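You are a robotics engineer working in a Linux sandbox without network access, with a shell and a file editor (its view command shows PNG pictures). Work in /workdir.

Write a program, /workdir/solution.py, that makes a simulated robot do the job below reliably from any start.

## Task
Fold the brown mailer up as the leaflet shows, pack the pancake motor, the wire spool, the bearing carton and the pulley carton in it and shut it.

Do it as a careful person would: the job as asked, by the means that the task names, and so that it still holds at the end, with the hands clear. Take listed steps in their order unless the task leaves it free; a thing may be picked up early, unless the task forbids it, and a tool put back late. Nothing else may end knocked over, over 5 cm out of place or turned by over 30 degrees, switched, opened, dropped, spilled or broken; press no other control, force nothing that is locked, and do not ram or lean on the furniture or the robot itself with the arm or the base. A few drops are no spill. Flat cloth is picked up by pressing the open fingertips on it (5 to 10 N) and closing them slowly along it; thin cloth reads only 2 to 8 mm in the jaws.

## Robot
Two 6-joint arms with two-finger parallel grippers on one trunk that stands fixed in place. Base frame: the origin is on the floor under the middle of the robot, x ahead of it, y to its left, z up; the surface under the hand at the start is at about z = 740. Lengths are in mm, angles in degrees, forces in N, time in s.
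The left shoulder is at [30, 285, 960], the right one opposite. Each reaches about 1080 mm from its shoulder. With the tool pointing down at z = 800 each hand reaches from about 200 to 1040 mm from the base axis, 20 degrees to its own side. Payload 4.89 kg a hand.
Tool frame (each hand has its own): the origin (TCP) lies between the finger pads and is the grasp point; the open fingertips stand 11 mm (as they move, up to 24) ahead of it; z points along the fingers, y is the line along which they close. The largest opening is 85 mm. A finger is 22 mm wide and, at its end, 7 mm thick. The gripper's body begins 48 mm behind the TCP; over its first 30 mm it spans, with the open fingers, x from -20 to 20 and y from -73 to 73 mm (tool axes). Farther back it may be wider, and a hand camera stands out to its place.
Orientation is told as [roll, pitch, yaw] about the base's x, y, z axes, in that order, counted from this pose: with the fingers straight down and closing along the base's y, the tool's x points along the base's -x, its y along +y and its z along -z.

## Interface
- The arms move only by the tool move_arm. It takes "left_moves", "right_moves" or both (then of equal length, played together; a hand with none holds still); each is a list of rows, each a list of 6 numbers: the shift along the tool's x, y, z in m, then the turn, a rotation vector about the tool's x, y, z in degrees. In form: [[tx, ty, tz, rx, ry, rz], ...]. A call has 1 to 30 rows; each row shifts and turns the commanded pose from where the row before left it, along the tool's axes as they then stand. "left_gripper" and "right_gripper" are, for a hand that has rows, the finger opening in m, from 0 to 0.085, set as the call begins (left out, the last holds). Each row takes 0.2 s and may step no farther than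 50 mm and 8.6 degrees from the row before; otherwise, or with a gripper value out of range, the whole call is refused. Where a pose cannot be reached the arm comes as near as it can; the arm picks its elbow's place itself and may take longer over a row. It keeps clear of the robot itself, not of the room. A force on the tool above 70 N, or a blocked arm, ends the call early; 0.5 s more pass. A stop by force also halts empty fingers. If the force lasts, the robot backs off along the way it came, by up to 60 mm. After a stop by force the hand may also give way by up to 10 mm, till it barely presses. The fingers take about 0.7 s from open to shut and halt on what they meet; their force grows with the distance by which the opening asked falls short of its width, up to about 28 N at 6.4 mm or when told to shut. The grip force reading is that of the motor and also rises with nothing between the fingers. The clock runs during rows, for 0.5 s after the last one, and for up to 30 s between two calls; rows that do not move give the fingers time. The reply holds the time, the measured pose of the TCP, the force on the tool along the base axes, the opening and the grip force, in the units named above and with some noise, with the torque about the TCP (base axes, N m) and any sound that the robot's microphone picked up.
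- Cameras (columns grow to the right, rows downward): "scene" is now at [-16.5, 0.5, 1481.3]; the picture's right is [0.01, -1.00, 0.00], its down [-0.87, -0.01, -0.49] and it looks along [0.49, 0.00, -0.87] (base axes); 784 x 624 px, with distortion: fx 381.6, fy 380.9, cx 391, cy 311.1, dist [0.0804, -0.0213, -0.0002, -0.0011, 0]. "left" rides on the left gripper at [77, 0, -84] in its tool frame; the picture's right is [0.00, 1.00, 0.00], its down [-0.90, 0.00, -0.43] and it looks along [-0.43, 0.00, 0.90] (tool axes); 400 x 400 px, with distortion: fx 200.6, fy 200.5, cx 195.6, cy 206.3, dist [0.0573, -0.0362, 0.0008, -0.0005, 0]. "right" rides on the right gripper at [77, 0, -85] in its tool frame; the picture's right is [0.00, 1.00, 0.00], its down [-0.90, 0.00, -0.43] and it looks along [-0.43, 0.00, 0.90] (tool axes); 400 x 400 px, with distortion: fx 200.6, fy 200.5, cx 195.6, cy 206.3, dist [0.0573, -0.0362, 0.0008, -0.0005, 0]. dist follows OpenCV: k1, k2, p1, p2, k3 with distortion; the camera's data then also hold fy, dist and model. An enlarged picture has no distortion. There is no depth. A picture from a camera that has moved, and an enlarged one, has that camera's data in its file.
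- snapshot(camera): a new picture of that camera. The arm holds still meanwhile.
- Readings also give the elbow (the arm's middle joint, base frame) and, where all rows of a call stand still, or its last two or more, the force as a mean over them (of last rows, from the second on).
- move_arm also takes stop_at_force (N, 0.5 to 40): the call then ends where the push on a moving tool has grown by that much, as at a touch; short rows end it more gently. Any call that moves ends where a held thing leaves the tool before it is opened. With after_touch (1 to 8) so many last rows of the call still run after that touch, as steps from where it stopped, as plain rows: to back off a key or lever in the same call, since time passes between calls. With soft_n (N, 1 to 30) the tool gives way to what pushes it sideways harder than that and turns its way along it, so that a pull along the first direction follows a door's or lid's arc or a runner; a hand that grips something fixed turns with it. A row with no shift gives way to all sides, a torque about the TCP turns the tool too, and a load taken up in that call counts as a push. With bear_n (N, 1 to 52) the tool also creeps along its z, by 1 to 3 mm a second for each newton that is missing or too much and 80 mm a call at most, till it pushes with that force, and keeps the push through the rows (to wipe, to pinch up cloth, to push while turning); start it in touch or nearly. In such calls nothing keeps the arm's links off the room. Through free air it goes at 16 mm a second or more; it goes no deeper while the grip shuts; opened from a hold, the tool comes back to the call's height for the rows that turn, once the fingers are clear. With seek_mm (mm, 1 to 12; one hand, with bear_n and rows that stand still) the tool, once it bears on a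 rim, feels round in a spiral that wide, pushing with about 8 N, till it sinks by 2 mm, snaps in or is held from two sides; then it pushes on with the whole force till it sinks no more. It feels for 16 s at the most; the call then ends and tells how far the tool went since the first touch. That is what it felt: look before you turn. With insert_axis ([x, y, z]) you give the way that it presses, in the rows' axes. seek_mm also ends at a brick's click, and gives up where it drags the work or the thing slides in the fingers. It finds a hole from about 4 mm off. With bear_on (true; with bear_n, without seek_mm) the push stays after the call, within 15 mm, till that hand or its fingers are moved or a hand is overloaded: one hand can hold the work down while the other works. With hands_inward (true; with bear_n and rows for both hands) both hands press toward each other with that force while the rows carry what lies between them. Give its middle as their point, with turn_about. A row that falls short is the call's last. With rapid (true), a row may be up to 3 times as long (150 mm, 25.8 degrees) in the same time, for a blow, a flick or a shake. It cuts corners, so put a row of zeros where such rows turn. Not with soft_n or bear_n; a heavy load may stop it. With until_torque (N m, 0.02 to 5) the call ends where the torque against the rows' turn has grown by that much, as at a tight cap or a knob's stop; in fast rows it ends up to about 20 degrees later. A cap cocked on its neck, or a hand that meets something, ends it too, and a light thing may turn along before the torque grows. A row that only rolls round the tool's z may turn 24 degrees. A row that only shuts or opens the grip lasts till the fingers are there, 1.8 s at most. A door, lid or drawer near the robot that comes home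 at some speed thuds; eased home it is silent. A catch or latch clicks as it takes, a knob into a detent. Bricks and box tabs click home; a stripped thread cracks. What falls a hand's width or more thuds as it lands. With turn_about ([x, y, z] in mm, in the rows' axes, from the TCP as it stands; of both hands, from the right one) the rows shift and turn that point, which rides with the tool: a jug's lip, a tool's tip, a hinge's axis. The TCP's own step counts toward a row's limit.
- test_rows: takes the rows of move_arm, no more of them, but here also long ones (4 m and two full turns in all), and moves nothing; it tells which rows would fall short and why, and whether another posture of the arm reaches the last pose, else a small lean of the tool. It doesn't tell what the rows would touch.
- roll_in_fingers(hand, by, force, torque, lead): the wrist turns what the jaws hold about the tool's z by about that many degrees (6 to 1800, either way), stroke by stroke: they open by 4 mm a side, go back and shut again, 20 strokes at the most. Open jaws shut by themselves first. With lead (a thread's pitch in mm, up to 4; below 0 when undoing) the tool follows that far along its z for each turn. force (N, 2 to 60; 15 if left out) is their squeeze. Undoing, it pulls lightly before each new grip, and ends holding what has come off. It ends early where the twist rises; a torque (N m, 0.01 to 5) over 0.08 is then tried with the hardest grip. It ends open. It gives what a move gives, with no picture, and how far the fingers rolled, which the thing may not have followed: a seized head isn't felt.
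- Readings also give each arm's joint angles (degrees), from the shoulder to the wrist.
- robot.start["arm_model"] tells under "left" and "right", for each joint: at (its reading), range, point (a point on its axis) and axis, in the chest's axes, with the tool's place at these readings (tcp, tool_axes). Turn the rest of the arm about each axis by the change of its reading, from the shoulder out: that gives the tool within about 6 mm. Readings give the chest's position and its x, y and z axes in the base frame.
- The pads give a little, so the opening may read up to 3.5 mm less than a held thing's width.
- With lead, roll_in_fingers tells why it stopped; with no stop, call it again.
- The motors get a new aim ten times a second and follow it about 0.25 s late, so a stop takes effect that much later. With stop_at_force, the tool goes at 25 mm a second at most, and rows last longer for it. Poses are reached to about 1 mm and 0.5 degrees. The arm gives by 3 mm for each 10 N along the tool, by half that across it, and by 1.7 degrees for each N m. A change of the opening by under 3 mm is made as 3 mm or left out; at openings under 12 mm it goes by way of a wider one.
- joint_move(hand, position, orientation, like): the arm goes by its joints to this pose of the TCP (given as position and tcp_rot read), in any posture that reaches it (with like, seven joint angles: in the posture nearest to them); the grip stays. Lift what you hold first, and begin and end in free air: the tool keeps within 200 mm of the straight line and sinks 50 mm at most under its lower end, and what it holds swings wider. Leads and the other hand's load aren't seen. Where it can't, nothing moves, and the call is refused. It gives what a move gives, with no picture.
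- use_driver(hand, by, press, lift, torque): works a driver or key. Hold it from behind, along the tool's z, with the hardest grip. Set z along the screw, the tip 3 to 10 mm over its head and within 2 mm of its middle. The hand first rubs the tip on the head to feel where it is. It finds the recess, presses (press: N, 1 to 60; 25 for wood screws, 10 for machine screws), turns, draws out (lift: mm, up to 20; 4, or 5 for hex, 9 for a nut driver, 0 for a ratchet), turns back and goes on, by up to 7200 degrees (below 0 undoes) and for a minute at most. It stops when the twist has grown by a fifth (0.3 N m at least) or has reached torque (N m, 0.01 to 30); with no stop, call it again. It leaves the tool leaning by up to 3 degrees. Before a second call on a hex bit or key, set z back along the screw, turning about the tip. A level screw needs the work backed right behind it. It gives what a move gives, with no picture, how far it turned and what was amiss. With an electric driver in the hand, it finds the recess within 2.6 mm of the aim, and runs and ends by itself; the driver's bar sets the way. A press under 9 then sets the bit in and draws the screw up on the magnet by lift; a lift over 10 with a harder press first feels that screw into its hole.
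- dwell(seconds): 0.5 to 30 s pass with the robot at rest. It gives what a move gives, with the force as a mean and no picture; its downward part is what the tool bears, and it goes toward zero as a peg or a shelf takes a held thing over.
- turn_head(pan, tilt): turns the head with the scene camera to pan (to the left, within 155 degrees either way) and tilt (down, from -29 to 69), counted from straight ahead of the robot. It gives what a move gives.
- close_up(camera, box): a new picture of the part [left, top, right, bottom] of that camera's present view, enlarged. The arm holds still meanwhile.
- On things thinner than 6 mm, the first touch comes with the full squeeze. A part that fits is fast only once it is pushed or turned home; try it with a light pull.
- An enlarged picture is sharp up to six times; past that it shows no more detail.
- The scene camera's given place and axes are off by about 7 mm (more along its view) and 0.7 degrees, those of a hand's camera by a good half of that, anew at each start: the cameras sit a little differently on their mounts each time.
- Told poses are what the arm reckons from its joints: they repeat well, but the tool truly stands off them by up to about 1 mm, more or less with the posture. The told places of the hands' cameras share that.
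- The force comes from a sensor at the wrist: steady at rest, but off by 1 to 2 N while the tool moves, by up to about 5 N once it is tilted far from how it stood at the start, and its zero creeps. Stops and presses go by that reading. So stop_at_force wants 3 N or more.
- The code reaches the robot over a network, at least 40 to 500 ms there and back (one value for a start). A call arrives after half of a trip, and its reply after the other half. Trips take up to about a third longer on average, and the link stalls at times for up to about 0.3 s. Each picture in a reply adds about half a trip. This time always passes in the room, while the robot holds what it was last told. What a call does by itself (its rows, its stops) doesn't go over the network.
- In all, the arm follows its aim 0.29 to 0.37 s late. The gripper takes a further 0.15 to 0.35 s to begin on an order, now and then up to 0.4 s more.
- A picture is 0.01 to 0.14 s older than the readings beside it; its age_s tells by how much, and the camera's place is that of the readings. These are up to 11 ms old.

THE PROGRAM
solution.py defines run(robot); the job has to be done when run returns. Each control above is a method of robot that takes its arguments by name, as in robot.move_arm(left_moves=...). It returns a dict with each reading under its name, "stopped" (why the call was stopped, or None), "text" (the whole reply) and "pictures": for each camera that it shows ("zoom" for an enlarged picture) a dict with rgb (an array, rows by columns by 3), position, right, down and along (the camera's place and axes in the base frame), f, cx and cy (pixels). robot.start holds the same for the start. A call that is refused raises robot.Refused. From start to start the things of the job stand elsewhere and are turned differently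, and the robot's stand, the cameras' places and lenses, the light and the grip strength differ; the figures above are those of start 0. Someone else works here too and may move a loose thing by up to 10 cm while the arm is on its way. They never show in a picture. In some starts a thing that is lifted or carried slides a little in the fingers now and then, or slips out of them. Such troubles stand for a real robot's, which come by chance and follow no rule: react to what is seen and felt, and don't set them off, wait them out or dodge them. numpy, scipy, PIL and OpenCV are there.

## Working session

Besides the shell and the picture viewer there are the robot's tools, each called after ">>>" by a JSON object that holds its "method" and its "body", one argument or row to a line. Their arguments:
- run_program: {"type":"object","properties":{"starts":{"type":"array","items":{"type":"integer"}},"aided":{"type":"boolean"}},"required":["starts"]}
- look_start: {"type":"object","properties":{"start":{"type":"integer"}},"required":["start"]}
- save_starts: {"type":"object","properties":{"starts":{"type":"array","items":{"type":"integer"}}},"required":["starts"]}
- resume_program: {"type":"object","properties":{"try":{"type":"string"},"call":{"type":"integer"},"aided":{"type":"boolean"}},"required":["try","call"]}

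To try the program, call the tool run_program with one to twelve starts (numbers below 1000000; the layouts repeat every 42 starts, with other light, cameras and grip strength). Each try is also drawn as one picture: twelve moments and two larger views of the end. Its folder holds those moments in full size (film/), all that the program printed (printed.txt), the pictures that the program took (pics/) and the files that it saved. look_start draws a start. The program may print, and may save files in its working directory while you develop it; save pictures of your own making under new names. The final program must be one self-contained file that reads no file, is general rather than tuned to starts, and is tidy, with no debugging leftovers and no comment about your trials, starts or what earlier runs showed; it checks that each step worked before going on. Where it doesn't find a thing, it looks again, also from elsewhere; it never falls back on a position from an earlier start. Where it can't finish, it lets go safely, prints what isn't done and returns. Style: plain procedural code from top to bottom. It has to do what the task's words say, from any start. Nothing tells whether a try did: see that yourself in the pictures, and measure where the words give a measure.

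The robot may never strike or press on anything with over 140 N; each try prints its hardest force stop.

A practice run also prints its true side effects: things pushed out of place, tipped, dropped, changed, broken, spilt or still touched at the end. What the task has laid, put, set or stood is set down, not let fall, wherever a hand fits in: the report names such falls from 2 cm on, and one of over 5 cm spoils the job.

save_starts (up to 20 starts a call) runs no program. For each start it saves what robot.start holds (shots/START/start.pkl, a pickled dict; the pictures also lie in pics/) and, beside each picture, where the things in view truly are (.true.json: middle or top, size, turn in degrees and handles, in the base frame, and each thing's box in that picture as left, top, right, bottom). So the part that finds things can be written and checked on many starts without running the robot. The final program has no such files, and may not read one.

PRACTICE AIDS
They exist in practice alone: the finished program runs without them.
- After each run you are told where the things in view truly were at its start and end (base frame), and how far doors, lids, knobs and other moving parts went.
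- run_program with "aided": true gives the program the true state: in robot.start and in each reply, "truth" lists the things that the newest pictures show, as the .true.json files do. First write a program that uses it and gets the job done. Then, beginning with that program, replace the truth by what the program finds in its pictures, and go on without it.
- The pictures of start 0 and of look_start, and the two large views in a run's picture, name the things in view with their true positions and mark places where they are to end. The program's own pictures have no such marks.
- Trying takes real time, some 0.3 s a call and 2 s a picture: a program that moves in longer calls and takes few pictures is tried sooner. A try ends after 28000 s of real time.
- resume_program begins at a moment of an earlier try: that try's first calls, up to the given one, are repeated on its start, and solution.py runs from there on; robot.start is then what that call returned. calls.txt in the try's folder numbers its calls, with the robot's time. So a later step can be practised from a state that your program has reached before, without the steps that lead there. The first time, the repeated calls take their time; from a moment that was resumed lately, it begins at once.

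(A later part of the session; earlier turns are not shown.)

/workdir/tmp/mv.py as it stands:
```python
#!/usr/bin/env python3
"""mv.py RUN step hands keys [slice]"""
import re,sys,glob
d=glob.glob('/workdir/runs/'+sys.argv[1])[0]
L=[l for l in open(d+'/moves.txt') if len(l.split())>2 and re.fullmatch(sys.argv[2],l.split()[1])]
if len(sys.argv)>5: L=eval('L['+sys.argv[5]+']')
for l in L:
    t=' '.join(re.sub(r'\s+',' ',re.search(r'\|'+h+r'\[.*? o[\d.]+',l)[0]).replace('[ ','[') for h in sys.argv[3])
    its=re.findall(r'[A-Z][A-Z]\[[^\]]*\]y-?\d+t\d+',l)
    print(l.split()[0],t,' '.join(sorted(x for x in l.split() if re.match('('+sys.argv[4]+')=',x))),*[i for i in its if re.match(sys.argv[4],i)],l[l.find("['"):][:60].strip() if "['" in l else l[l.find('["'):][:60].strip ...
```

```bash
cd /workdir && cat runs/037_start19/log.txt | cut -c1-220; python3 tmp/mv.py 037_start19 'sideR|rollR|sideL' lr 'RO|RT|RI|LO' | cut -c1-220
```

```text
== find 0
  fix [ 1.9  2.1  4.7  0.1 -0.3 -0.1] [ 1.5  4.5  0.3  0.4 -0.4 -0.2]
== slide 27
  look#8 q0.92 d[ 0.5  0.  -0.1] err[ 1.2  0.3 -0.5]
  look#9 q0.94 d[ 20.5  27.9 -13.3] err[ 1.5 -0.1 -0.3]
  FAIL the blank did not follow the fingers ['slide_blank:545']
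== let 41
== see 47
  look#11 q0.91 d[-0.8 -0.9  0.2] err[ 0.7 -1.  -0.1]
== slide 55
== front 55
  look#12 q0.96 d[1.9 0.9 0. ] err[ 2.6 -0.1 -0.1]
  look#13 q0.97 d[-2.2 -0.5 -0.1] err[ 0.4 -0.6 -0.2]
  look#14 q0.96 d[1.7 0.3 0.6] err[ 1.1 -0.3 -0.6] front=93/95 LFE=-43/-44 RFE=-43/-44
== near 107
  look#15 q0.96 d[-0.2 -0.3  0. ] err[ 0.9 -0.6 -0.5] front=94/95 LFE=-43/-44 RFE=-43/-44
  look#16 q0.89 d[ 1.3  0.4 -0.2] err[ 0.3  0.4 -0.2] front=96/90 LFE=-44/-44 RFE=-47/-44
== back 119
  look#17 q0.98 d[0.7 0.1 0.1] err[ 0.9  0.5 -0.2] front=89/90 LFE=-45 RFE=-47
  look#18 q0.97 d[2.7 0.4 0. ] err[ 2.7 -0.1 -0.1] front=89 LFE=-45 RFE=-47
  look#19 q0.95 d[-0.1  0.9  0. ] err[ 0.6 -0.2 -0.1] front=90/90 back=90/90 lid=-38/-40 tuck=8/10 LFE=-43 LBE=-42 RFE=-44/-44 RBE=-46/-44
== far 205
  look#20 q0.97 d[-0.9  0.7  0.3] err[-0.3  0.5  0.2] front=90/90 back=92/90 lid=-40/-40 tuck=8/10 LFE=-41/-44 LBE=-42 RFE=-44/-44 RBE=-45/-44
  look#21 q0.92 d[ 2.  -0.5 -0.3] err[ 1.   0.5 -0.3] front=90/90 back=89/88 lid=-41/-40 tuck=8/10 LFE=-43/-44 LBE=-42 RFE=-44/-44 RBE=-45/-44
== earsL 219
  look#22 q0.95 d[ 0.1 -0.4  0. ] err[ 1.1  0.1 -0.3] front=90/90 back=88/88 lid=-41/-40 tuck=8/10 LFE=-43 LBE=-40/-44 RFE=-44/-44 RBE=-46/-44
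  look#23 q0.85 d[ 0.9  2.9 -0.4] err[-0.   1.  -0.7] front=90/88 back=85/85 lid=-44/-39 tuck=8 LFE=88 LBE=88 RFE=-44/-44 RBE=-46/-44
== earsR 261
  look#24 q0.96 d[ 1.6 -1.4  0.4] err[ 1.6 -0.4 -0.3] front=89/88 back=85/85 lid=-40/-39 tuck=8/10 RFE=-43 RBE=-46/-44
  look#25 q0.92 d[ 0.8 -0.3  0.1] err[ 1.4 -0.7 -0.2] front=89/89 back=86/84 lid=-39/-38 tuck=8 RFE=88 RBE=88
== sideR 306
  look#26 q0.88 d[-0.6 -0.7  0.2] err[ 0.8 -1.4  0. ] front=90/89 back=84/84 lid=-38/-38 tuck=8 RO=51 RT=29/30 RI=9/9
== rollR 336
  !! 345.7 ['stopped in row 3 (right hand): the held thing left the tool; the commanded pose is now the measured one']
  look#27 q0.82 d[ 1.1  0.3 -0.5] err[ 1.  -0.  -0.5] front=87/89 back=84/86 lid=-37/-38 tuck=8 RO=92 RT=60/77 RI=90
  !! 362.2 ['heard: click, click']
== sideL 364
  look#28 q0.89 d[-0.7  0.6  0.1] err[ 0.3  0.6 -0.4] front=90/89 back=88/88 lid=-38/-38 tuck=8
  FAIL the finger missed the edge of the flap ['raise_side:698', 'meet_edge:492']
== let 389
== see 395
  look#30 q0.90 d[ 0.1 -0.4  0. ] err[ 0.4 -0.8 -0.4] front=91/89 back=88 lid=-40/-38 tuck=8/10 LO=0
== sideL 403
  look#31 q0.93 d[0.2 0.4 0.2] err[ 0.6 -0.4 -0.2] front=90/89 back=88/88 lid=-42/-38 tuck=8
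  FAIL the finger missed the edge of the flap ['raise_side:698', 'meet_edge:492']
== let 427
== see 434
  look#33 q0.90 d[ 0.7 -0.5  0. ] err[ 0.3  0.1 -0.2] front=89/89 back=88 lid=-42/-38 tuck=8/10 LO=0
== sideL 442
  look#34 q0.91 d[-0.1  0.8 -0. ] err[ 0.2  1.  -0.2] front=90/89 back=88/88 lid=-42/-38 tuck=8
  FAIL the finger missed the edge of the flap ['raise_side:698', 'meet_edge:492']
== let 464
307.5 |l[-43.7 -0.6 4.2] F[-1.1 -3.5 33.1] o0.0 |r[196.1 0.6 95. ] F[0.1 -0.1 0.5] o50.5  
309.0 |l[-43.7 -0.5 4.2] F[-1.4 -4. 33.6] o0.0 |r[196.5 0.8 10.3] F[-0.3 0.4 1. ] o50.5  
310.5 |l[-43.7 -0.5 4.2] F[-1.3 -3.8 33.9] o0.0 |r[194.7 0.7 2.4] F[-0.2 -0. 0.7] o50.5  
312.0 |l[-43.7 -0.5 4.2] F[-1.6 -3.9 33.6] o0.0 |r[187.8 1.6 2. ] F[4.5 -0.6 3.3] o51.2  
313.1 |l[-43.7 -0.5 4.2] F[-1.6 -3.6 33.5] o0.0 |r[187.4 1.5 1.9] F[8.3 0.3 3.6] o51.5  
317.4 |l[-44. -0.4 4.2] F[-2.2 -3.5 33.3] o0.0 |r[174.9 1.2 46.2] F[6.1 0.5 4. ] o51.2 RI=24 RT=17 
319.4 |l[-44. -0.4 4.2] F[-2.3 -3.9 33.9] o0.0 |r[197.8 0.5 13.5] F[-0.6 -0.7 1.7] o50.5 RI=8 RT=3 
321.6 |l[-44. -0.3 4.2] F[-1.4 -3.2 32.7] o0.0 |r[186.1 0.9 42.5] F[-1.8 -1.2 1.5] o50.5 RI=11 RO=6 RT=7 
323.5 |l[-44. -0.3 4.2] F[-1.6 -3.1 33.3] o0.0 |r[166.3 0.9 71.4] F[0.2 -1.1 1.4] o50.5 RI=16 RO=18 RT=12 
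326.5 |l[-43.9 -0.2 4.2] F[-2. -3.2 32.9] o0.0 |r[73.1 1. 103.5] F[-0.4 -0.8 2.3] o50.5 RI=12 RO=86 RT=8 
329.6 |l[-43.9 -0.2 4.2] F[-1.3 -3.1 33.3] o0.0 |r[40.1 1.1 70.6] F[2.2 0.5 3.5] o50.8 RI=20 RO=90 RT=55 
333.2 |l[-44. -0.2 4.2] F[-1.7 -3. 33.5] o0.0 |r[39.8 1.1 69.9] F[1.8 0.9 3.6] o50.8 RI=20 RO=90 RT=57 
336.4 |l[-43.9 -0.1 4.2] F[-2. -2.8 33.5] o0.0 |r[157.1 0.9 144.4] F[-2. -0.5 1.9] o50.5 RI=9 RT=30 
338.4 |l[-44.6 0.6 4.2] F[-2.4 -3.2 33.2] o0.0 |r[164.8 1.2 64.5] F[-2.4 -1.3 2.5] o40.3 RI=9 RO=50 RT=30 
340.9 |l[-44.6 0.6 4.2] F[-1.6 -2.5 33.7] o0.0 |r[84.5 1.5 63.8] F[-1. -1.3 1.9] o40.3 RI=10 RO=90 RT=35 
343.8 |l[-44.6 0.7 4.2] F[-1.1 -2.5 33. ] o0.0 |r[74.1 0.9 32.6] F[-1.2 0.9 3.5] o40.3 RI=35 RO=90 RT=95 
345.7 |l[-44.6 0.7 4.7] F[-3.1 -5.4 17.9] o0.0 |r[80.8 1.8 17.9] F[-1.5 0.3 2.9] o26.4 RI=58 RO=90 RT=98 ['stopped in row 3 (right hand): the held thing left the too
347.0 |l[-44.4 0.5 4.8] F[-0.3 -0.1 2.6] o0.0 |r[81. 1.7 18.2] F[0.1 0.1 1.3] o26.7 RI=58 RO=90 RT=98 
348.1 |l[-44.4 0.5 4.8] F[0.3 0.3 2.6] o0.0 |r[80.9 0.7 17.2] F[-0.4 1.4 3.1] o26.7 RI=58 RO=90 RT=99 
350.3 |l[-43.9 0.7 5.5] F[1.9 -0.6 4.1] o0.0 |r[90. 0. 23.1] F[-1.2 0.1 -2.5] o9.2 RI=110 RO=90 RT=70 
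351.9 |l[-44.6 0.7 4.8] F[-0.2 0.4 1.9] o0.0 |r[89.6 0.1 19.5] F[6.2 -5.8 25.4] o9.2 RI=109 RO=90 RT=71 
355.4 |l[-44.6 0.7 4.8] F[0.3 -0.8 2.4] o0.0 |r[89.6 -0.7 20.5] F[0.1 0.2 0.8] o30.0 RI=102 RO=90 RT=77 
357.3 |l[-44.6 0.7 4.8] F[0.1 -0.7 2.8] o0.0 |r[129.9 -0.9 141.5] F[0.1 -0.1 0.8] o30.0 RT=77 
359.5 |l[-44.2 -0.8 4.8] F[0.1 -0.7 2.6] o0.0 |r[87.8 -0.9 71. ] F[0.1 -0.1 0.8] o0.0 RI=102 RO=90 RT=77 
362.2 |l[-44.2 -0.9 4.8] F[0.2 0.6 2.1] o0.0 |r[86.3 -0.9 59.9] F[0.9 -3.8 22.5] o0.0 RI=88 RO=90 RT=92 ['heard: click, click']
363.9 |l[-44.2 -0.8 4.8] F[-0.4 -0.2 2.9] o0.0 |r[129.8 -1. 140.6] F[-0.1 0.4 0.6] o0.0 RT=91 
365.6 |l[-43.4 -2. 123.3] F[0.5 0. -1. ] o0.0 |r[129.7 -1. 140.7] F[-0.7 0.2 0.6] o0.0 RI=88 RO=90 RT=91 
368.9 |l[-214.5 1.1 123.9] F[0.3 -0.2 -0.6] o0.0 |r[54.6 -0.8 130.6] F[0.2 -0.3 1.2] o0.0 RI=88 RO=90 RT=91 
370.0 |l[-214.5 1. 123.9] F[0.5 -0.1 -0.2] o0.0 |r[44.4 -0.7 126.9] F[-0.2 -0.4 0.5] o0.0 RI=88 RO=90 RT=91 
372.1 |l[-213.9 2. 123.9] F[0.8 0.2 -0.1] o0.0 |r[44.8 -0.2 12.2] F[-0.6 -0.3 1.2] o0.0 RI=88 RO=90 RT=91 
373.8 |l[-213.7 1.6 124.6] F[0.9 -0.3 -0.4] o0.0 |r[44.3 -0.2 4.7] F[5.8 -2.8 22.2] o0.0 RI=88 RO=90 RT=91 
374.9 |l[-213.6 1.4 124.7] F[0.7 -0.1 -0.3] o0.0 |r[44.3 -0.2 4.6] F[7.4 -4.6 30.8] o0.0 RI=88 RO=90 RT=91 
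376.0 |l[-213.5 1.3 124.8] F[0.7 0. -0.4] o0.0 |r[44.2 -0.2 4.6] F[8.6 -6.4 37.3] o0.0 RI=88 RO=90 RT=91 
378.7 |l[-195.3 1.3 107.9] F[-0.3 -0.3 0.1] o50.5 |r[44. -0.1 4.6] F[8.3 -5.8 37. ] o0.0 RI=88 RO=90 RT=91 
380.2 |l[-196.1 1.9 22.7] F[-0.2 -0.1 0.4] o50.5 |r[43.9 0. 4.6] F[7.8 -5.4 36.9] o0.0 RI=88 RO=90 RT=91 
381.7 |l[-194.2 1.8 15.7] F[0. -0.2 0.1] o50.5 |r[43.9 0.1 4.6] F[8. -5.5 37.1] o0.0 RI=88 RO=90 RT=91 
383.2 |l[-186.5 1.7 14.2] F[-0.4 0.2 -0.4] o50.5 |r[43.8 0.2 4.6] F[7.6 -5.3 37.2] o0.0 RI=88 RO=90 RT=91 
384.3 |l[-183.3 1.5 14.7] F[-0.3 0.4 -0.4] o50.5 |r[43.7 0.4 4.9] F[7.3 -5.2 36.9] o0.0 RI=88 RO=90 RT=91 
385.4 |l[-181.1 2.4 14.4] F[-0.3 0.1 -0.1] o50.5 |r[43.7 0.4 4.9] F[6.9 -5.2 36.3] o0.0 RI=88 RO=90 RT=91 
386.5 |l[-178.4 2.3 14.9] F[-0.3 -0.6 0.2] o50.5 |r[43.7 0.5 4.9] F[7.5 -5.1 36.8] o0.0 RI=88 RO=90 RT=91 
387.6 |l[-176.2 2.1 14.3] F[-0.3 -0.2 -0.2] o50.5 |r[43.6 0.5 4.9] F[7.2 -5.3 37.1] o0.0 RI=88 RO=90 RT=91 
388.7 |l[-173.9 1.5 14.7] F[-0.3 0.7 -0.5] o50.5 |r[43.6 0.5 4.9] F[6.8 -4.9 37.2] o0.0 RI=88 RO=90 RT=91 
407.4 |l[-214.2 1.6 127.7] F[-0.5 0.1 -0.4] o50.5 |r[56.7 -0.1 143.5] F[0.5 0. 0.9] o85.1 RI=88 RO=90 RT=91 
409.2 |l[-214.2 1.6 127.7] F[-0.6 -0.4 -0.4] o50.5 |r[44.9 -0.7 126.6] F[-0.3 -0.4 1.1] o0.0 RI=88 RO=90 RT=91 
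411.3 |l[-213.8 1.8 127.8] F[-0.4 -0.1 -0.3] o50.5 |r[44.3 -0.1 12.1] F[-0.3 -0.4 1.5] o0.0 RI=88 RO=90 RT=91 
413.0 |l[-213.3 1.4 128.5] F[-0.6 -0.2 -0.2] o50.5 |r[44.1 -0.3 4.8] F[3.1 -4.5 21.8] o0.0 RI=88 RO=90 RT=91 
414.3 |l[-213.2 1.2 128.7] F[-0.6 -0.3 -0.6] o50.5 |r[44.1 -0.2 4.7] F[7.8 -7.2 33.4] o0.0 RI=88 RO=90 RT=91 
415.4 |l[-213.2 1.2 128.7] F[-0.5 -0.3 -0.3] o50.5 |r[44. -0.2 4.7] F[8. -7.4 35.6] o0.0 RI=88 RO=90 RT=91 
416.5 |l[-195.3 0.9 109. ] F[-0.1 -0.1 -0.3] o50.5 |r[43.9 -0.1 4.7] F[7.6 -7.1 35. ] o0.0 RI=88 RO=90 RT=91 
418.9 |l[-196.7 1.7 23.7] F[-0.4 -0.4 0.2] o50.5 |r[43.8 0. 4.7] F[7.4 -7.1 35.6] o0.0 RI=88 RO=90 RT=91 
420.4 |l[-194.6 2.2 15.8] F[-0.1 -0.3 0.5] o50.5 |r[43.7 0.2 4.7] F[7.1 -6.8 35.2] o0.0 RI=88 RO=90 RT=91 
421.9 |l[-186.2 2. 14.9] F[-0.5 0.3 0.2] o50.5 |r[43.7 0.3 4.6] F[7.1 -6.7 35.4] o0.0 RI=88 RO=90 RT=91 
423.0 |l[-183.9 1.7 15.3] F[-0.7 0.6 0.3] o50.5 |r[43.6 0.4 4.6] F[6.9 -6.6 35.1] o0.0 RI=88 RO=90 RT=91 
424.1 |l[-181.1 2.1 15.2] F[-0.6 -0.4 -0.2] o50.5 |r[43.5 0.4 4.6] F[6.7 -6.1 35. ] o0.0 RI=88 RO=90 RT=91 
425.2 |l[-178.6 1.8 15.2] F[-0.6 0.2 0.7] o50.5 |r[43.5 0.5 4.6] F[6.7 -6.2 35.1] o0.0 RI=88 RO=90 RT=91 
426.3 |l[-176.3 2.1 15.3] F[-0.2 0.2 -0.1] o50.5 |r[43.4 0.5 4.6] F[6.4 -6.2 34.7] o0.0 RI=88 RO=90 RT=91 
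427.4 |l[-173.9 1.6 14.7] F[-0.4 -0.2 -0.1] o50.5 |r[43.4 0.6 4.6] F[6.3 -6. 34.9] o0.0 RI=88 RO=90 RT=91 
445.1 |l[-214.2 1.7 127.5] F[0.1 -0.3 0.5] o50.5 |r[56.3 -0.7 143.5] F[-0.6 -0. 0.8] o84.8 RI=88 RO=90 RT=91 
446.9 |l[-213.8 1.8 128.2] F[0.4 -0.3 0.7] o50.5 |r[44.9 -0.6 126.3] F[-0. 0.3 0.9] o0.0 RI=88 RO=90 RT=91 
448.9 |l[-213. 2. 128.1] F[0.4 0. 0.9] o50.5 |r[45.1 -0.9 12.3] F[-0.5 -0.2 1. ] o0.0 RI=88 RO=90 RT=91 
450.6 |l[-212.9 1.6 128.4] F[0.4 -0.2 0.8] o50.5 |r[43.9 -0.2 4.8] F[3.9 -4.8 22.3] o0.0 RI=88 RO=90 RT=91 
451.7 |l[-212.7 1.4 128.6] F[0.5 -0.3 0.4] o50.5 |r[43.8 -0.2 4.7] F[7.6 -6.8 31.5] o0.0 RI=88 RO=90 RT=91 
452.8 |l[-212.7 1.4 128.6] F[0.4 0. 0.5] o50.5 |r[43.8 -0.2 4.7] F[8.8 -7.7 35.9] o0.0 RI=88 RO=90 RT=91 
454.0 |l[-195.4 0.9 109. ] F[-0.3 0.1 -0.5] o50.5 |r[43.7 -0.1 4.7] F[8.4 -7.5 35.8] o0.0 RI=88 RO=90 RT=91 
455.5 |l[-196. 1.6 24.3] F[-0.2 -0.1 0.2] o50.5 |r[43.6 0. 4.7] F[7.9 -6.9 35.6] o0.0 RI=88 RO=90 RT=91 
456.9 |l[-194. 1.8 16.2] F[0.1 0.1 0.5] o50.5 |r[43.5 0.1 4.7] F[8. -6.9 35.8] o0.0 RI=88 RO=90 RT=91 
458.4 |l[-185.9 1.7 15.3] F[-0.1 -0.4 -0.3] o50.5 |r[43.6 0. 4.9] F[7.8 -6.9 35.6] o0.0 RI=88 RO=90 RT=91 
459.5 |l[-183.7 2.5 15.8] F[0. -0.4 -0.2] o50.5 |r[43.6 0.1 4.9] F[7.5 -6.7 35.5] o0.0 RI=88 RO=90 RT=91 
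460.6 |l[-181. 1.9 15.6] F[-0.7 0.2 -0.5] o50.5 |r[43.5 0.1 4.9] F[7.6 -6.9 36.1] o0.0 RI=88 RO=90 RT=91 
461.7 |l[-178.8 1.7 15.1] F[-0.3 -0.1 0.1] o50.5 |r[43.5 0.2 4.9] F[7.3 -6.5 35.3] o0.0 RI=88 RO=90 RT=91 
462.8 |l[-176.4 2. 15.1] F[-0.6 -0.5 -0.2] o50.5 |r[43.4 0.3 4.9] F[6.9 -6.5 35.5] o0.0 RI=88 RO=90 RT=91 
463.9 |l[-173.2 1.7 15.7] F[-0.9 0.2 0.3] o50.5 |r[43.4 0.4 4.9] F[7. -6.2 35.8] o0.0 RI=88 RO=90 RT=91 
```

```bash
cd /workdir && cat runs/037_start14/log.txt | cut -c1-220; python3 tmp/mv.py 037_start14 'rollL|let|see|mid|ws' lr 'LO|LT|LI|WS' | cut -c1-220 | head -90
```

```text
== find 0
  fix [ 1.4  1.2 -0.   0.  -0.3  0.2] [-0.5  2.6  2.   0.1 -0.3  0.1]
== slide 26
  look#8 q0.92 d[-0.3 -0.8 -0. ] err[ 0.4 -0.1 -0.2]
  look#9 q0.92 d[ -5.6 -36.6  -0.6] err[0.4 0.4 0.4]
  FAIL the blank did not follow the fingers ['slide_blank:545']
== let 38
== see 43
  look#11 q0.93 d[-1.2  0.8  0.1] err[-0.8  1.2  0.5]
== slide 49
  look#12 q0.94 d[ 0.9 -0.7 -0. ] err[0.1 0.5 0.4]
  look#13 q0.92 d[ -6.  -23.9   4.1] err[1.  0.1 0.1]
  FAIL the blank did not follow the fingers ['slide_blank:545']
== let 59
== see 64
  look#15 q0.93 d[-1.   0.9  0. ] err[0.  0.9 0.2]
== slide 70
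== front 70
  look#16 q0.96 d[ 2.4  0.4 -0.1] err[2.4 1.3 0.1]
  look#17 q0.95 d[-2.1 -0.5  0. ] err[0.3 0.9 0.1]
  look#18 q0.93 d[0.8 0.2 0.6] err[ 0.   1.  -0.3] front=93/95 LFE=-42/-44 RFE=-42/-44
== near 118
  look#19 q0.94 d[-0.1 -0.  -0. ] err[-0.1  1.  -0.3] front=94/95 LFE=-42/-44 RFE=-43/-44
  look#20 q0.83 d[-0.6  0.7  0.3] err[-0.6  0.7  0.3] front=96/90 LFE=-43/-44 RFE=-47/-44
== back 130
  look#21 q0.98 d[ 1.4 -1.  -0.1] err[ 0.8 -0.3  0.2] front=96/90 LFE=-43 RFE=-47
  look#22 q0.99 d[ 2.2  1.1 -0. ] err[2.1 0.8 0.2] front=96/90 LFE=-43 RFE=-47
  look#23 q0.91 d[-3.   1.   0.1] err[-0.9  0.8  0.2] front=90/90 back=89/90 lid=-34/-40 tuck=8/9 LFE=-42 LBE=-43 RFE=-44/-44 RBE=-45/-44
== far 209
  look#24 q0.97 d[ 1.   0.7 -0.1] err[0.1 1.4 0.1] front=89/90 back=90/90 lid=-34/-40 tuck=8/9 LFE=-43/-44 LBE=-43 RFE=-43/-44 RBE=-44/-44
  look#25 q0.95 d[ 0.3 -1.1  0. ] err[0.3 0.9 0. ] front=90/90 back=87/88 lid=-36/-40 tuck=8/9 LFE=-43/-44 LBE=-43 RFE=-44/-44 RBE=-45/-44
== earsL 222
  look#26 q0.96 d[ 0.4 -0.   0.1] err[0.7 0.9 0.1] front=90/90 back=88/88 lid=-38/-40 tuck=8/9 LFE=-43 LBE=-40/-44 RFE=-44/-44 RBE=-45/-44
  look#27 q0.94 d[ 1.9  2.7 -0.2] err[ 1.6  2.5 -0.1] front=91/89 back=87/86 lid=-38/-40 tuck=8 LFE=88/93 LBE=88 RFE=-44/-44 RBE=-45/-44
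== earsR 264
  look#28 q0.97 d[-0.2 -1.7 -0. ] err[ 1.3  0.8 -0.1] front=89/89 back=86/86 lid=-38/-40 tuck=8/9 RFE=-43 RBE=-46/-44
  look#29 q0.93 d[-0.4 -0.8  0.5] err[-0.  -0.   0.3] front=89/88 back=85/84 lid=-37/-37 tuck=8 RFE=88 RBE=88
== sideR 307
  look#30 q0.85 d[ 1.1  1.  -0.2] err[0.1 1.  0.1] front=88/88 back=84/84 lid=-35/-37 tuck=8 RO=51 RT=30/31 RI=11/11
== rollR 335
  look#31 q0.91 d[-0.1 -0.4  0.1] err[-0.   0.6  0.2] front=87/88 back=84/86 lid=-35/-37 tuck=8 RO=90 RT=60/74 RI=90
  !! 356.3 ['heard: click, click']
== sideL 359
  look#32 q0.93 d[-0.   0.7 -0. ] err[-0.1  1.3  0.2] front=89/88 back=88/88 lid=-36/-37 tuck=8
  look#33 q0.92 d[ 1.5  3.3 -0.1] err[0.5 2.6 0.1] front=89/88 back=87/88 lid=-36/-37 tuck=8 LO=51 LT=30/30 LI=10/10
== rollL 400
  !! 409.7 ['stopped in row 3 (right hand): the force on the tool passed its limit at 70 N (the readings are from after the stop); the commanded pose is now the me']
  FAIL a hand met something ['roll_side:725', 'go:173']
== let 410
== see 419
  look#35 q0.89 d[-0.9 -5.6  0.2] err[-0.4  0.9  0.3] front=86/88 back=88 lid=-37/-38 tuck=8/9 LO=90/90 LT=57/78 LI=90/101
== rollL 426
  look#36 q0.92 d[0.5 0.8 0.1] err[0.1 1.7 0.4] front=88/88 back=88/88 lid=-36/-38 tuck=8/9 LO=90 LT=58/78 LI=90
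  !! 444.0 ['heard: click, click']
  look#37 q0.92 d[ 2.5  1.2 -0.1] err[1.5 1.9 0.3] front=90/89 back=88/89 lid=-36/-38 tuck=8 LO=91 LT=60/83 LI=90/96
== mid 461
  look#38 q0.89 d[-3.8 -0.9  0.2] err[-2.3  0.9  0.5] front=92/89 back=87/89 lid=-36/-38 tuck=8
  look#39 q0.99 d[ 1.5 -0.5 -0. ] err[-0.5  1.5 -0. ] front=90/90 back=88/89 lid=-36/-38 tuck=8
== ws 480
  spot#40 [43.1 41.6]f9e[0.1 0.8 0. ]
  spot#41 [44.3 43.8]f9e[0.5 0.2 0. ]
  FAIL the fingers missed it ['pack:822']
== let 490
== see 498
  look#43 q0.90 d[ 1.  -0.3  0.2] err[0.5 1.1 0.2] front=87/90 back=90 lid=-38/-38 tuck=8/9
== ws 506
  spot#44 [43.3 41.6]f9e[0.7 1.3 0. ]
  spot#45 [43.8 43.7]f9e[1.2 0.4 0. ]
  FAIL the fingers missed it ['pack:822']
== let 516
== see 524
  look#47 q0.90 d[-0.2  0.1 -0.1] err[0.3 1.2 0.1] front=86/90 back=90 lid=-39/-38 tuck=8/9
== ws 531
  spot#48 [43.5 42.7]f9e[0.3 0.4 0. ]
  spot#49 [43.8 43.1]f9e[0.4 0.3 0. ]
  FAIL the fingers missed it ['pack:822']
== let 542
40.0 |l[-159.6 183.9 200.8] F[0.3 0.3 -0.2] o85.1 |r[90. 188. 200.9] F[0.1 1.1 0.6] o85.1  
41.0 |l[-159.5 184. 200.7] F[0.5 0.2 0. ] o85.1 |r[90. 188.1 200.7] F[0.1 1.2 0.7] o85.1  
43.0 |l[-250. 193. 219.2] F[0. 0.1 -0.4] o85.1 |r[290.2 13.9 218.8] F[-0.1 -0.5 0.5] o85.1  
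45.6 |l[-249.7 193. 219.6] F[0.3 0. -0.4] o85.1 |r[59.4 -69.3 263.6] F[0.1 1. 0.4] o85.1  
46.8 |l[-248.5 194.3 219.5] F[0. 0.4 -0.5] o85.1 |r[60.4 -68.4 263.5] F[0. 1.1 0.3] o85.1  
49.4 |l[-248.4 194.3 219.6] F[0.2 0.4 -0.7] o85.1 |r[292. 15. 219.7] F[-0.8 -0.8 0.5] o85.1  
60.8 |l[-132.7 192. 201.2] F[-0.1 0.4 -0.4] o85.1 |r[116.4 175.9 200.8] F[-0.4 0.1 0.3] o85.1  
61.8 |l[-132.7 192.1 201.1] F[0.1 0.2 -0.4] o85.1 |r[116.4 175.8 201. ] F[-0.1 0.4 0.1] o85.1  
63.8 |l[-222. 208.4 219.5] F[0.4 0.5 0. ] o85.1 |r[302.3 -14.7 218.9] F[-1.1 0.7 0.4] o85.1  
66.5 |l[-221.6 209.4 219.8] F[0.1 -0.3 -0.3] o85.1 |r[58.6 -69.9 264.2] F[0.4 -0.2 0.6] o85.1  
67.8 |l[-220.3 210. 219.8] F[-0.2 0.2 -0.1] o85.1 |r[59.9 -69.4 264.2] F[0.6 -0.2 0.5] o85.1  
70.4 |l[-220.2 210. 219.8] F[0. -0.2 -0.2] o85.1 |r[303.6 -13.8 219.2] F[-0.4 -0.3 0.3] o85.1  
402.0 |l[-165.4 -1.4 63.5] F[-0.8 1.6 -0.1] o39.9 |r[44.4 0.5 4.7] F[7.4 -5.6 35.4] o0.0 LI=10 LO=50 LT=30 
404.4 |l[-85.4 -2.4 63. ] F[-1.2 2.6 0.3] o39.9 |r[44.3 0.6 4.7] F[6. -4.6 34.4] o0.0 LI=10 LO=88 LT=36 
407.1 |l[-74.4 -0.8 32.5] F[1.4 -0.1 2.7] o40.3 |r[44.3 0.6 4.7] F[5.6 -4.4 34.3] o0.0 LI=33 LO=90 LT=99 
408.5 |l[-80.8 -2. 18. ] F[3.3 0.1 2.6] o27.7 |r[44.2 0.7 4.7] F[5.4 -4.8 34.5] o0.0 LI=59 LO=90 LT=99 
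409.7 |l[-84.1 -2.1 20.7] F[-4. -3.4 10.4] o9.2 |r[44.2 0.6 5.3] F[1.3 -0.1 2.6] o0.0 LI=106 LO=90 LT=74 ['stopped in row 3 (right hand): the force on the tool passe
413.0 |l[-83.7 -2.2 20.9] F[0.4 0.2 -0.3] o21.1 |r[44.2 0.6 5.3] F[0.7 -1.2 3. ] o0.0 LI=101 LO=90 LT=78 
414.6 |l[-83.1 -2.7 108.6] F[0.3 -0. -0.1] o21.1 |r[65.8 0.6 91.5] F[-0.2 -0.1 -0.2] o0.0 LI=101 LO=90 LT=78 
415.8 |l[-84.2 -2.7 148.3] F[0. 0.1 -0.5] o21.1 |r[66.2 -0. 168.3] F[0.3 0.4 -0.3] o0.0 LI=101 LO=90 LT=78 
419.0 |l[-240.7 -35.8 202.8] F[0.3 -0.3 0. ] o21.1 |r[327. -46.9 222. ] F[-0.3 0.5 0.4] o0.0 LI=101 LO=90 LT=78 
422.0 |l[-240.9 -35.8 202.6] F[0.6 -0. -0.1] o21.1 |r[57.9 -69.7 279.2] F[1.1 0.5 0.4] o85.1 LI=101 LO=90 LT=78 
423.4 |l[-246.4 -34.1 202.6] F[0.6 -0.2 0.3] o21.1 |r[52.2 -69. 279.2] F[1. 0.2 0.5] o85.1 LI=101 LO=90 LT=78 
426.4 |l[-246.4 -34.1 202.7] F[0.4 -0. 0.1] o21.1 |r[320.5 -47.2 235.5] F[-0.2 -0.1 0.3] o85.1 LI=101 LO=90 LT=78 
429.8 |l[-173.2 -0.2 135.9] F[-0.5 1.5 -0.2] o21.1 |r[55.1 1.4 159.7] F[0.4 0.9 0.9] o85.1 LI=101 LO=90 LT=78 
431.4 |l[-173.2 -0.1 135.8] F[-0.5 1.5 -0.2] o21.1 |r[43.3 1.7 142.5] F[0.5 -0.9 0.2] o0.0 LT=78 
433.3 |l[-172.4 -0.4 135.8] F[0. 1.8 -0.6] o21.1 |r[42.9 2.4 28. ] F[1.2 -0.7 0.7] o0.0 LI=101 LT=78 
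434.9 |l[-172.4 -0.4 135.8] F[-0.1 1.3 -0.6] o21.1 |r[42. 2.4 11.4] F[-0.1 -0.5 0.7] o0.0 LI=101 LT=78 
436.3 |l[-172.3 -0.6 135.9] F[-0.1 1.4 -0.6] o21.1 |r[40.8 2.9 5. ] F[2.2 -2.9 11. ] o0.0 LI=101 LT=78 
437.5 |l[-172.2 -0.9 136.2] F[-0.2 1.5 -0.5] o21.1 |r[40.7 2.9 4.7] F[8.1 -7.3 28.8] o0.0 LI=101 LT=78 
438.9 |l[-162.9 -0.2 60. ] F[-0.9 1.2 0.2] o39.9 |r[40.6 3. 4.7] F[8.9 -6.9 29.1] o0.0 LI=101 LO=90 LT=78 
441.2 |l[-82.7 -0.7 60.7] F[-2.1 1.6 -0.8] o39.9 |r[40.5 3.1 4.7] F[7.2 -6.6 28.4] o0.0 LI=100 LO=90 LT=79 
444.0 |l[-73.5 -0.1 29.8] F[-3.2 -0.4 1.5] o40.3 |r[40.4 3.2 4.7] F[6.9 -6. 27.9] o0.0 LI=97 LO=90 LT=82 ['heard: click, click']
445.4 |l[-79.9 -0.2 15.7] F[-3.7 0.3 2. ] o28.1 |r[40.3 3.2 4.8] F[6.6 -5.9 28.1] o0.0 LI=96 LO=90 LT=83 
447.4 |l[-88.8 -0.7 18.8] F[-0.2 1.7 -9.7] o9.2 |r[40.2 3.6 5.4] F[7.4 -6.4 29.4] o0.0 LI=97 LO=90 LT=83 
449.0 |l[-89.2 -0.1 15.4] F[-5.4 -5.6 18.3] o9.2 |r[40.2 3.8 4.7] F[6. -4.9 27.6] o0.0 LI=97 LO=90 LT=83 
451.8 |l[-89.2 0. 16.5] F[0.2 0.2 -0.2] o30.0 |r[40. 4.1 4.7] F[5.7 -4.8 27.5] o0.0 LI=96 LO=90 LT=83 
454.5 |l[-128.9 -0.5 138.5] F[0.6 -0. -0.4] o30.0 |r[39.9 4.1 4.7] F[5.2 -4.4 27.2] o0.0 LI=96 LT=83 
456.5 |l[-86.5 0.3 68. ] F[-0.5 -0.1 0.2] o0.0 |r[40.9 1.8 4.7] F[5.1 -4.4 27.5] o0.0 LI=96 LO=90 LT=83 
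459.1 |l[-86. -0.4 59.9] F[1.1 -10.3 35.7] o0.0 |r[40.8 1.8 4.7] F[3.9 -2.8 26.2] o0.0 LI=86 LO=90 LT=95 
460.7 |l[-128.7 -0.3 137.5] F[-0. -0.2 -0.2] o0.0 |r[40.8 1.9 4.7] F[5. -4. 27.4] o0.0 LI=86 LT=94 
462.3 |l[-129.4 0.2 227.6] F[-0. -0.3 -0.4] o0.0 |r[63.3 -0.7 79.7] F[0.7 0.3 0.5] o0.0 LI=86 LT=94 
463.6 |l[-129.4 0.5 227.5] F[-0. -0.6 -0.2] o0.0 |r[63.4 -1. 168. ] F[-0.1 0.2 0.5] o0.0 LT=94 
467.6 |l[-244.8 -37.4 202.6] F[0.3 -0.2 0.1] o0.0 |r[323. -50.4 222. ] F[-0.8 0.8 0.5] o0.0 LI=86 LO=90 LT=94 
470.0 |l[-244.4 -37.5 202.9] F[0.5 -0.1 0.3] o0.0 |r[32.9 -55.7 147.1] F[0.6 0.1 0.3] o39.9 LI=86 LT=94 
471.6 |l[-245.3 -32.8 203. ] F[0.8 -0.2 0.1] o0.0 |r[32.8 -54.2 45.2] F[-0.7 0.8 0.9] o39.9 LI=86 LO=90 LT=94 
473.8 |l[-245.3 -32.8 203. ] F[0.9 0.1 -0.1] o0.0 |r[32.9 -54.3 43.6] F[-0.6 0.7 1. ] o2.6 LI=86 LO=90 LT=94 
474.8 |l[-245.3 -32.8 203. ] F[0.8 -0.2 0. ] o0.0 |r[32.9 -54.1 45.6] F[-0.5 0. 0.7] o2.6 LI=86 LO=90 LT=94 
476.6 |l[-245.3 -32.7 202.9] F[0.8 -0. 0.2] o0.0 |r[66.1 -109.7 43.9] F[-0.7 0.6 0.2] o2.6 LI=86 LO=90 LT=94 
478.6 |l[-279.1 20.1 202.9] F[0.7 -0.2 0.1] o0.0 |r[33. -54.4 45.3] F[-0.6 0.6 -0.2] o39.9 LI=86 LO=90 LT=94 
480.0 |l[-279. 20.1 202.9] F[0.7 -0.1 0.1] o0.0 |r[33.1 -54.9 146.9] F[0.3 0.5 0.4] o39.9 LI=86 LT=94 
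482.7 |l[-203.1 -30.5 159.7] F[0.1 0.5 -0.2] o85.1 |r[197.9 -19.5 167. ] F[-0.6 0.1 0.1] o39.9 LI=86 LO=90 LT=94 WS[399.5   1.5  18. ]y-77t0 
484.3 |l[-203.1 -30.5 159.7] F[0.6 0.9 0. ] o85.1 |r[347.2 -34.5 198.9] F[-0. 0.4 1.2] o85.1 LI=86 LO=90 LT=94 WS[399.5   1.5  18. ]y-77t0 
486.1 |l[-203.5 -30.3 159.7] F[-0. 0.6 -0.6] o85.1 |r[397.4 79.6 109.4] F[0.5 -0.1 0.9] o85.1 LI=86 LO=90 LT=94 WS[399.5   1.5  18. ]y-77t0 
488.5 |l[-203.5 -30.4 159.7] F[-0.3 0.7 -0.5] o85.1 |r[396.8 2.7 33.9] F[-0.6 0.3 0.2] o62.4 LI=86 LO=90 LT=94 WS[399.5   1.5  18. ]y-77t0 
490.3 |l[-203.5 -30.4 159.7] F[-0.3 0.3 -0.8] o85.1 |r[396.9 3.8 29.7] F[-0.6 -0.1 2.3] o33.3 LI=86 LO=90 LT=94 WS[397.5   2.5  18. ]y-78t0 
492.4 |l[-203.5 -30.4 159.7] F[-0.3 0.6 -0.7] o85.1 |r[396.8 3.4 30.1] F[0.1 0.5 -0.2] o45.2 LI=86 LO=90 LT=94 
493.9 |l[-235.1 -31.2 244.5] F[0.3 0.2 -0.6] o85.1 |r[396.9 -21.9 116.6] F[-0.4 0.5 -0.8] o45.2 LI=86 LO=90 LT=94 
495.2 |l[-235.1 -31.1 244.4] F[-0. 0.8 -0.9] o85.1 |r[397.1 -22.3 169.1] F[0.1 0.3 -0.4] o45.2 LI=86 LO=90 LT=94 
498.4 |l[-279.5 18. 216.3] F[0.5 -0.3 -0.2] o85.1 |r[287.4 9.5 223.7] F[0.8 -0.2 0.3] o45.2 LI=86 LO=90 LT=94 
501.4 |l[-279.5 17.9 216.3] F[0.1 -0.3 -0.3] o85.1 |r[57.7 -69.3 277.8] F[0.1 -0.4 0.9] o85.1 LO=90 LT=94 
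502.7 |l[-279.7 17.7 216.3] F[0.2 -0.2 -0.2] o85.1 |r[57.3 -70.2 277.9] F[0.2 -0.3 0.5] o85.1 LO=90 LT=94 
505.6 |l[-279.6 17.8 216.3] F[0.2 -0.1 0. ] o85.1 |r[287.7 7.5 234.7] F[0.2 0.1 0.1] o85.1 LI=86 LO=90 LT=94 
508.0 |l[-203.4 -31.4 159.4] F[0.4 0.7 -0.8] o85.1 |r[198.1 -18.6 178.1] F[-0.3 1. 0.8] o85.1 LI=86 LO=90 LT=94 WS[397.1  -0.7  18. ]y-78t0 
509.8 |l[-203.5 -31. 159.7] F[0.5 0.9 -0.3] o85.1 |r[346.7 -36.5 198.7] F[0.3 1. 0.4] o85.1 LI=86 LO=90 LT=94 WS[397.1  -0.7  18. ]y-78t0 
511.6 |l[-203.8 -31.1 159.7] F[0.3 0.6 -0.1] o85.1 |r[394.3 77.7 109.4] F[-0.4 0. 0.8] o85.1 LI=86 LO=90 LT=94 WS[397.1  -0.7  18. ]y-78t0 
514.0 |l[-203.4 -30.8 159.5] F[0.1 0.6 0.1] o85.1 |r[394.4 1.1 33.7] F[0.1 1. -0.2] o62.4 LI=86 LO=90 LT=94 WS[397.1  -0.7  18. ]y-78t0 
516.0 |l[-203.4 -30.9 159.6] F[0.3 0.5 -0.1] o85.1 |r[394.4 2.1 29.7] F[0.1 -0.3 3.1] o33.3 LI=86 LO=90 LT=94 WS[393.1   0.3  18. ]y-78t0 
518.0 |l[-203.4 -30.8 159.5] F[-0.1 0.7 -0.1] o85.1 |r[394.4 1.7 30.2] F[-0.1 0.6 0.4] o45.2 LI=86 LO=90 LT=94 
519.6 |l[-234.5 -30.9 244.1] F[0.4 0.5 -0.9] o85.1 |r[394.6 -23.5 116.7] F[-0.3 0.8 -0.5] o45.2 LI=86 LO=90 LT=94 
520.8 |l[-234.4 -30.8 244. ] F[0.3 0.3 -0.7] o85.1 |r[394.5 -24.2 168.9] F[0.4 -0.5 -0.5] o45.2 LI=86 LO=90 LT=94 
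524.0 |l[-279.8 18. 216.7] F[0.4 -0.3 -0.5] o85.1 |r[287.2 6.8 223.5] F[0.7 -0.2 1. ] o45.2 LI=86 LO=90 LT=94 
527.0 |l[-279.8 17.7 216.6] F[0.5 0.2 -0.7] o85.1 |r[58. -69.2 277.5] F[0.5 -0. 0.8] o85.1 LO=90 LT=94 
528.3 |l[-279.7 17.6 216.6] F[0.7 -0.3 -0.8] o85.1 |r[58.5 -68.7 277.5] F[0.6 -0.3 1.1] o85.1 LO=90 LT=94 
531.3 |l[-279.7 17.6 216.6] F[0.3 -0.1 -1.1] o85.1 |r[287.1 7.4 234.3] F[-0.8 1. 0.6] o85.1 LI=86 LO=90 LT=94 
533.7 |l[-203.2 -31.2 160.1] F[-0.6 0.9 -0.3] o85.1 |r[197.4 -19.5 178.4] F[0.3 0.8 -0.2] o85.1 LI=86 LO=90 LT=94 WS[393.2   1.   18. ]y-78t0 
535.3 |l[-203.1 -31. 160.1] F[0. 0.4 -0.1] o85.1 |r[347.1 -35.5 198.6] F[-0.1 0.6 0. ] o85.1 LI=86 LO=90 LT=94 WS[393.2   1.   18. ]y-78t0 
537.1 |l[-203.4 -31. 160.1] F[0.4 0.6 -0.4] o85.1 |r[391.1 79.4 109.4] F[0.4 -0.4 0. ] o85.1 LI=86 LO=90 LT=94 WS[393.2   1.   18. ]y-78t0 
539.6 |l[-203.4 -31. 160.1] F[0.1 0.3 -0.1] o85.1 |r[390.3 2. 33.4] F[-0.8 0.5 -0.4] o62.4 LI=86 LO=90 LT=94 WS[393.2   1.   18. ]y-78t0 
541.6 |l[-203.3 -31.1 160.1] F[0.4 -0.1 -0.3] o85.1 |r[390.2 3.2 29.6] F[-0.4 0.3 3.5] o33.3 LI=86 LO=90 LT=94 WS[389.2   2.   18. ]y-78t0 
543.6 |l[-203.3 -31. 160.1] F[0.8 0.2 -0.2] o85.1 |r[390.5 3. 30. ] F[0.4 0.2 0.4] o45.2 LI=86 LO=90 LT=94 
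545.2 |l[-234.2 -31. 243.7] F[0. 0.6 -0.6] o85.1 |r[390.3 -22.8 116.1] F[-0.2 0.7 -0.1] o45.2 LI=86 LO=90 LT=94 
546.4 |l[-234.1 -31.1 243.8] F[0.1 0.8 -0.7] o85.1 |r[390.3 -22.7 168.8] F[-0.5 0.8 -1.2] o45.2 LI=86 LO=90 LT=94 
549.6 |l[-278.9 17. 216.2] F[0.1 -0.6 -0.4] o85.1 |r[287.2 7.7 222.8] F[-0. -0.7 1. ] o45.2 LI=86 LO=90 LT=94 
```

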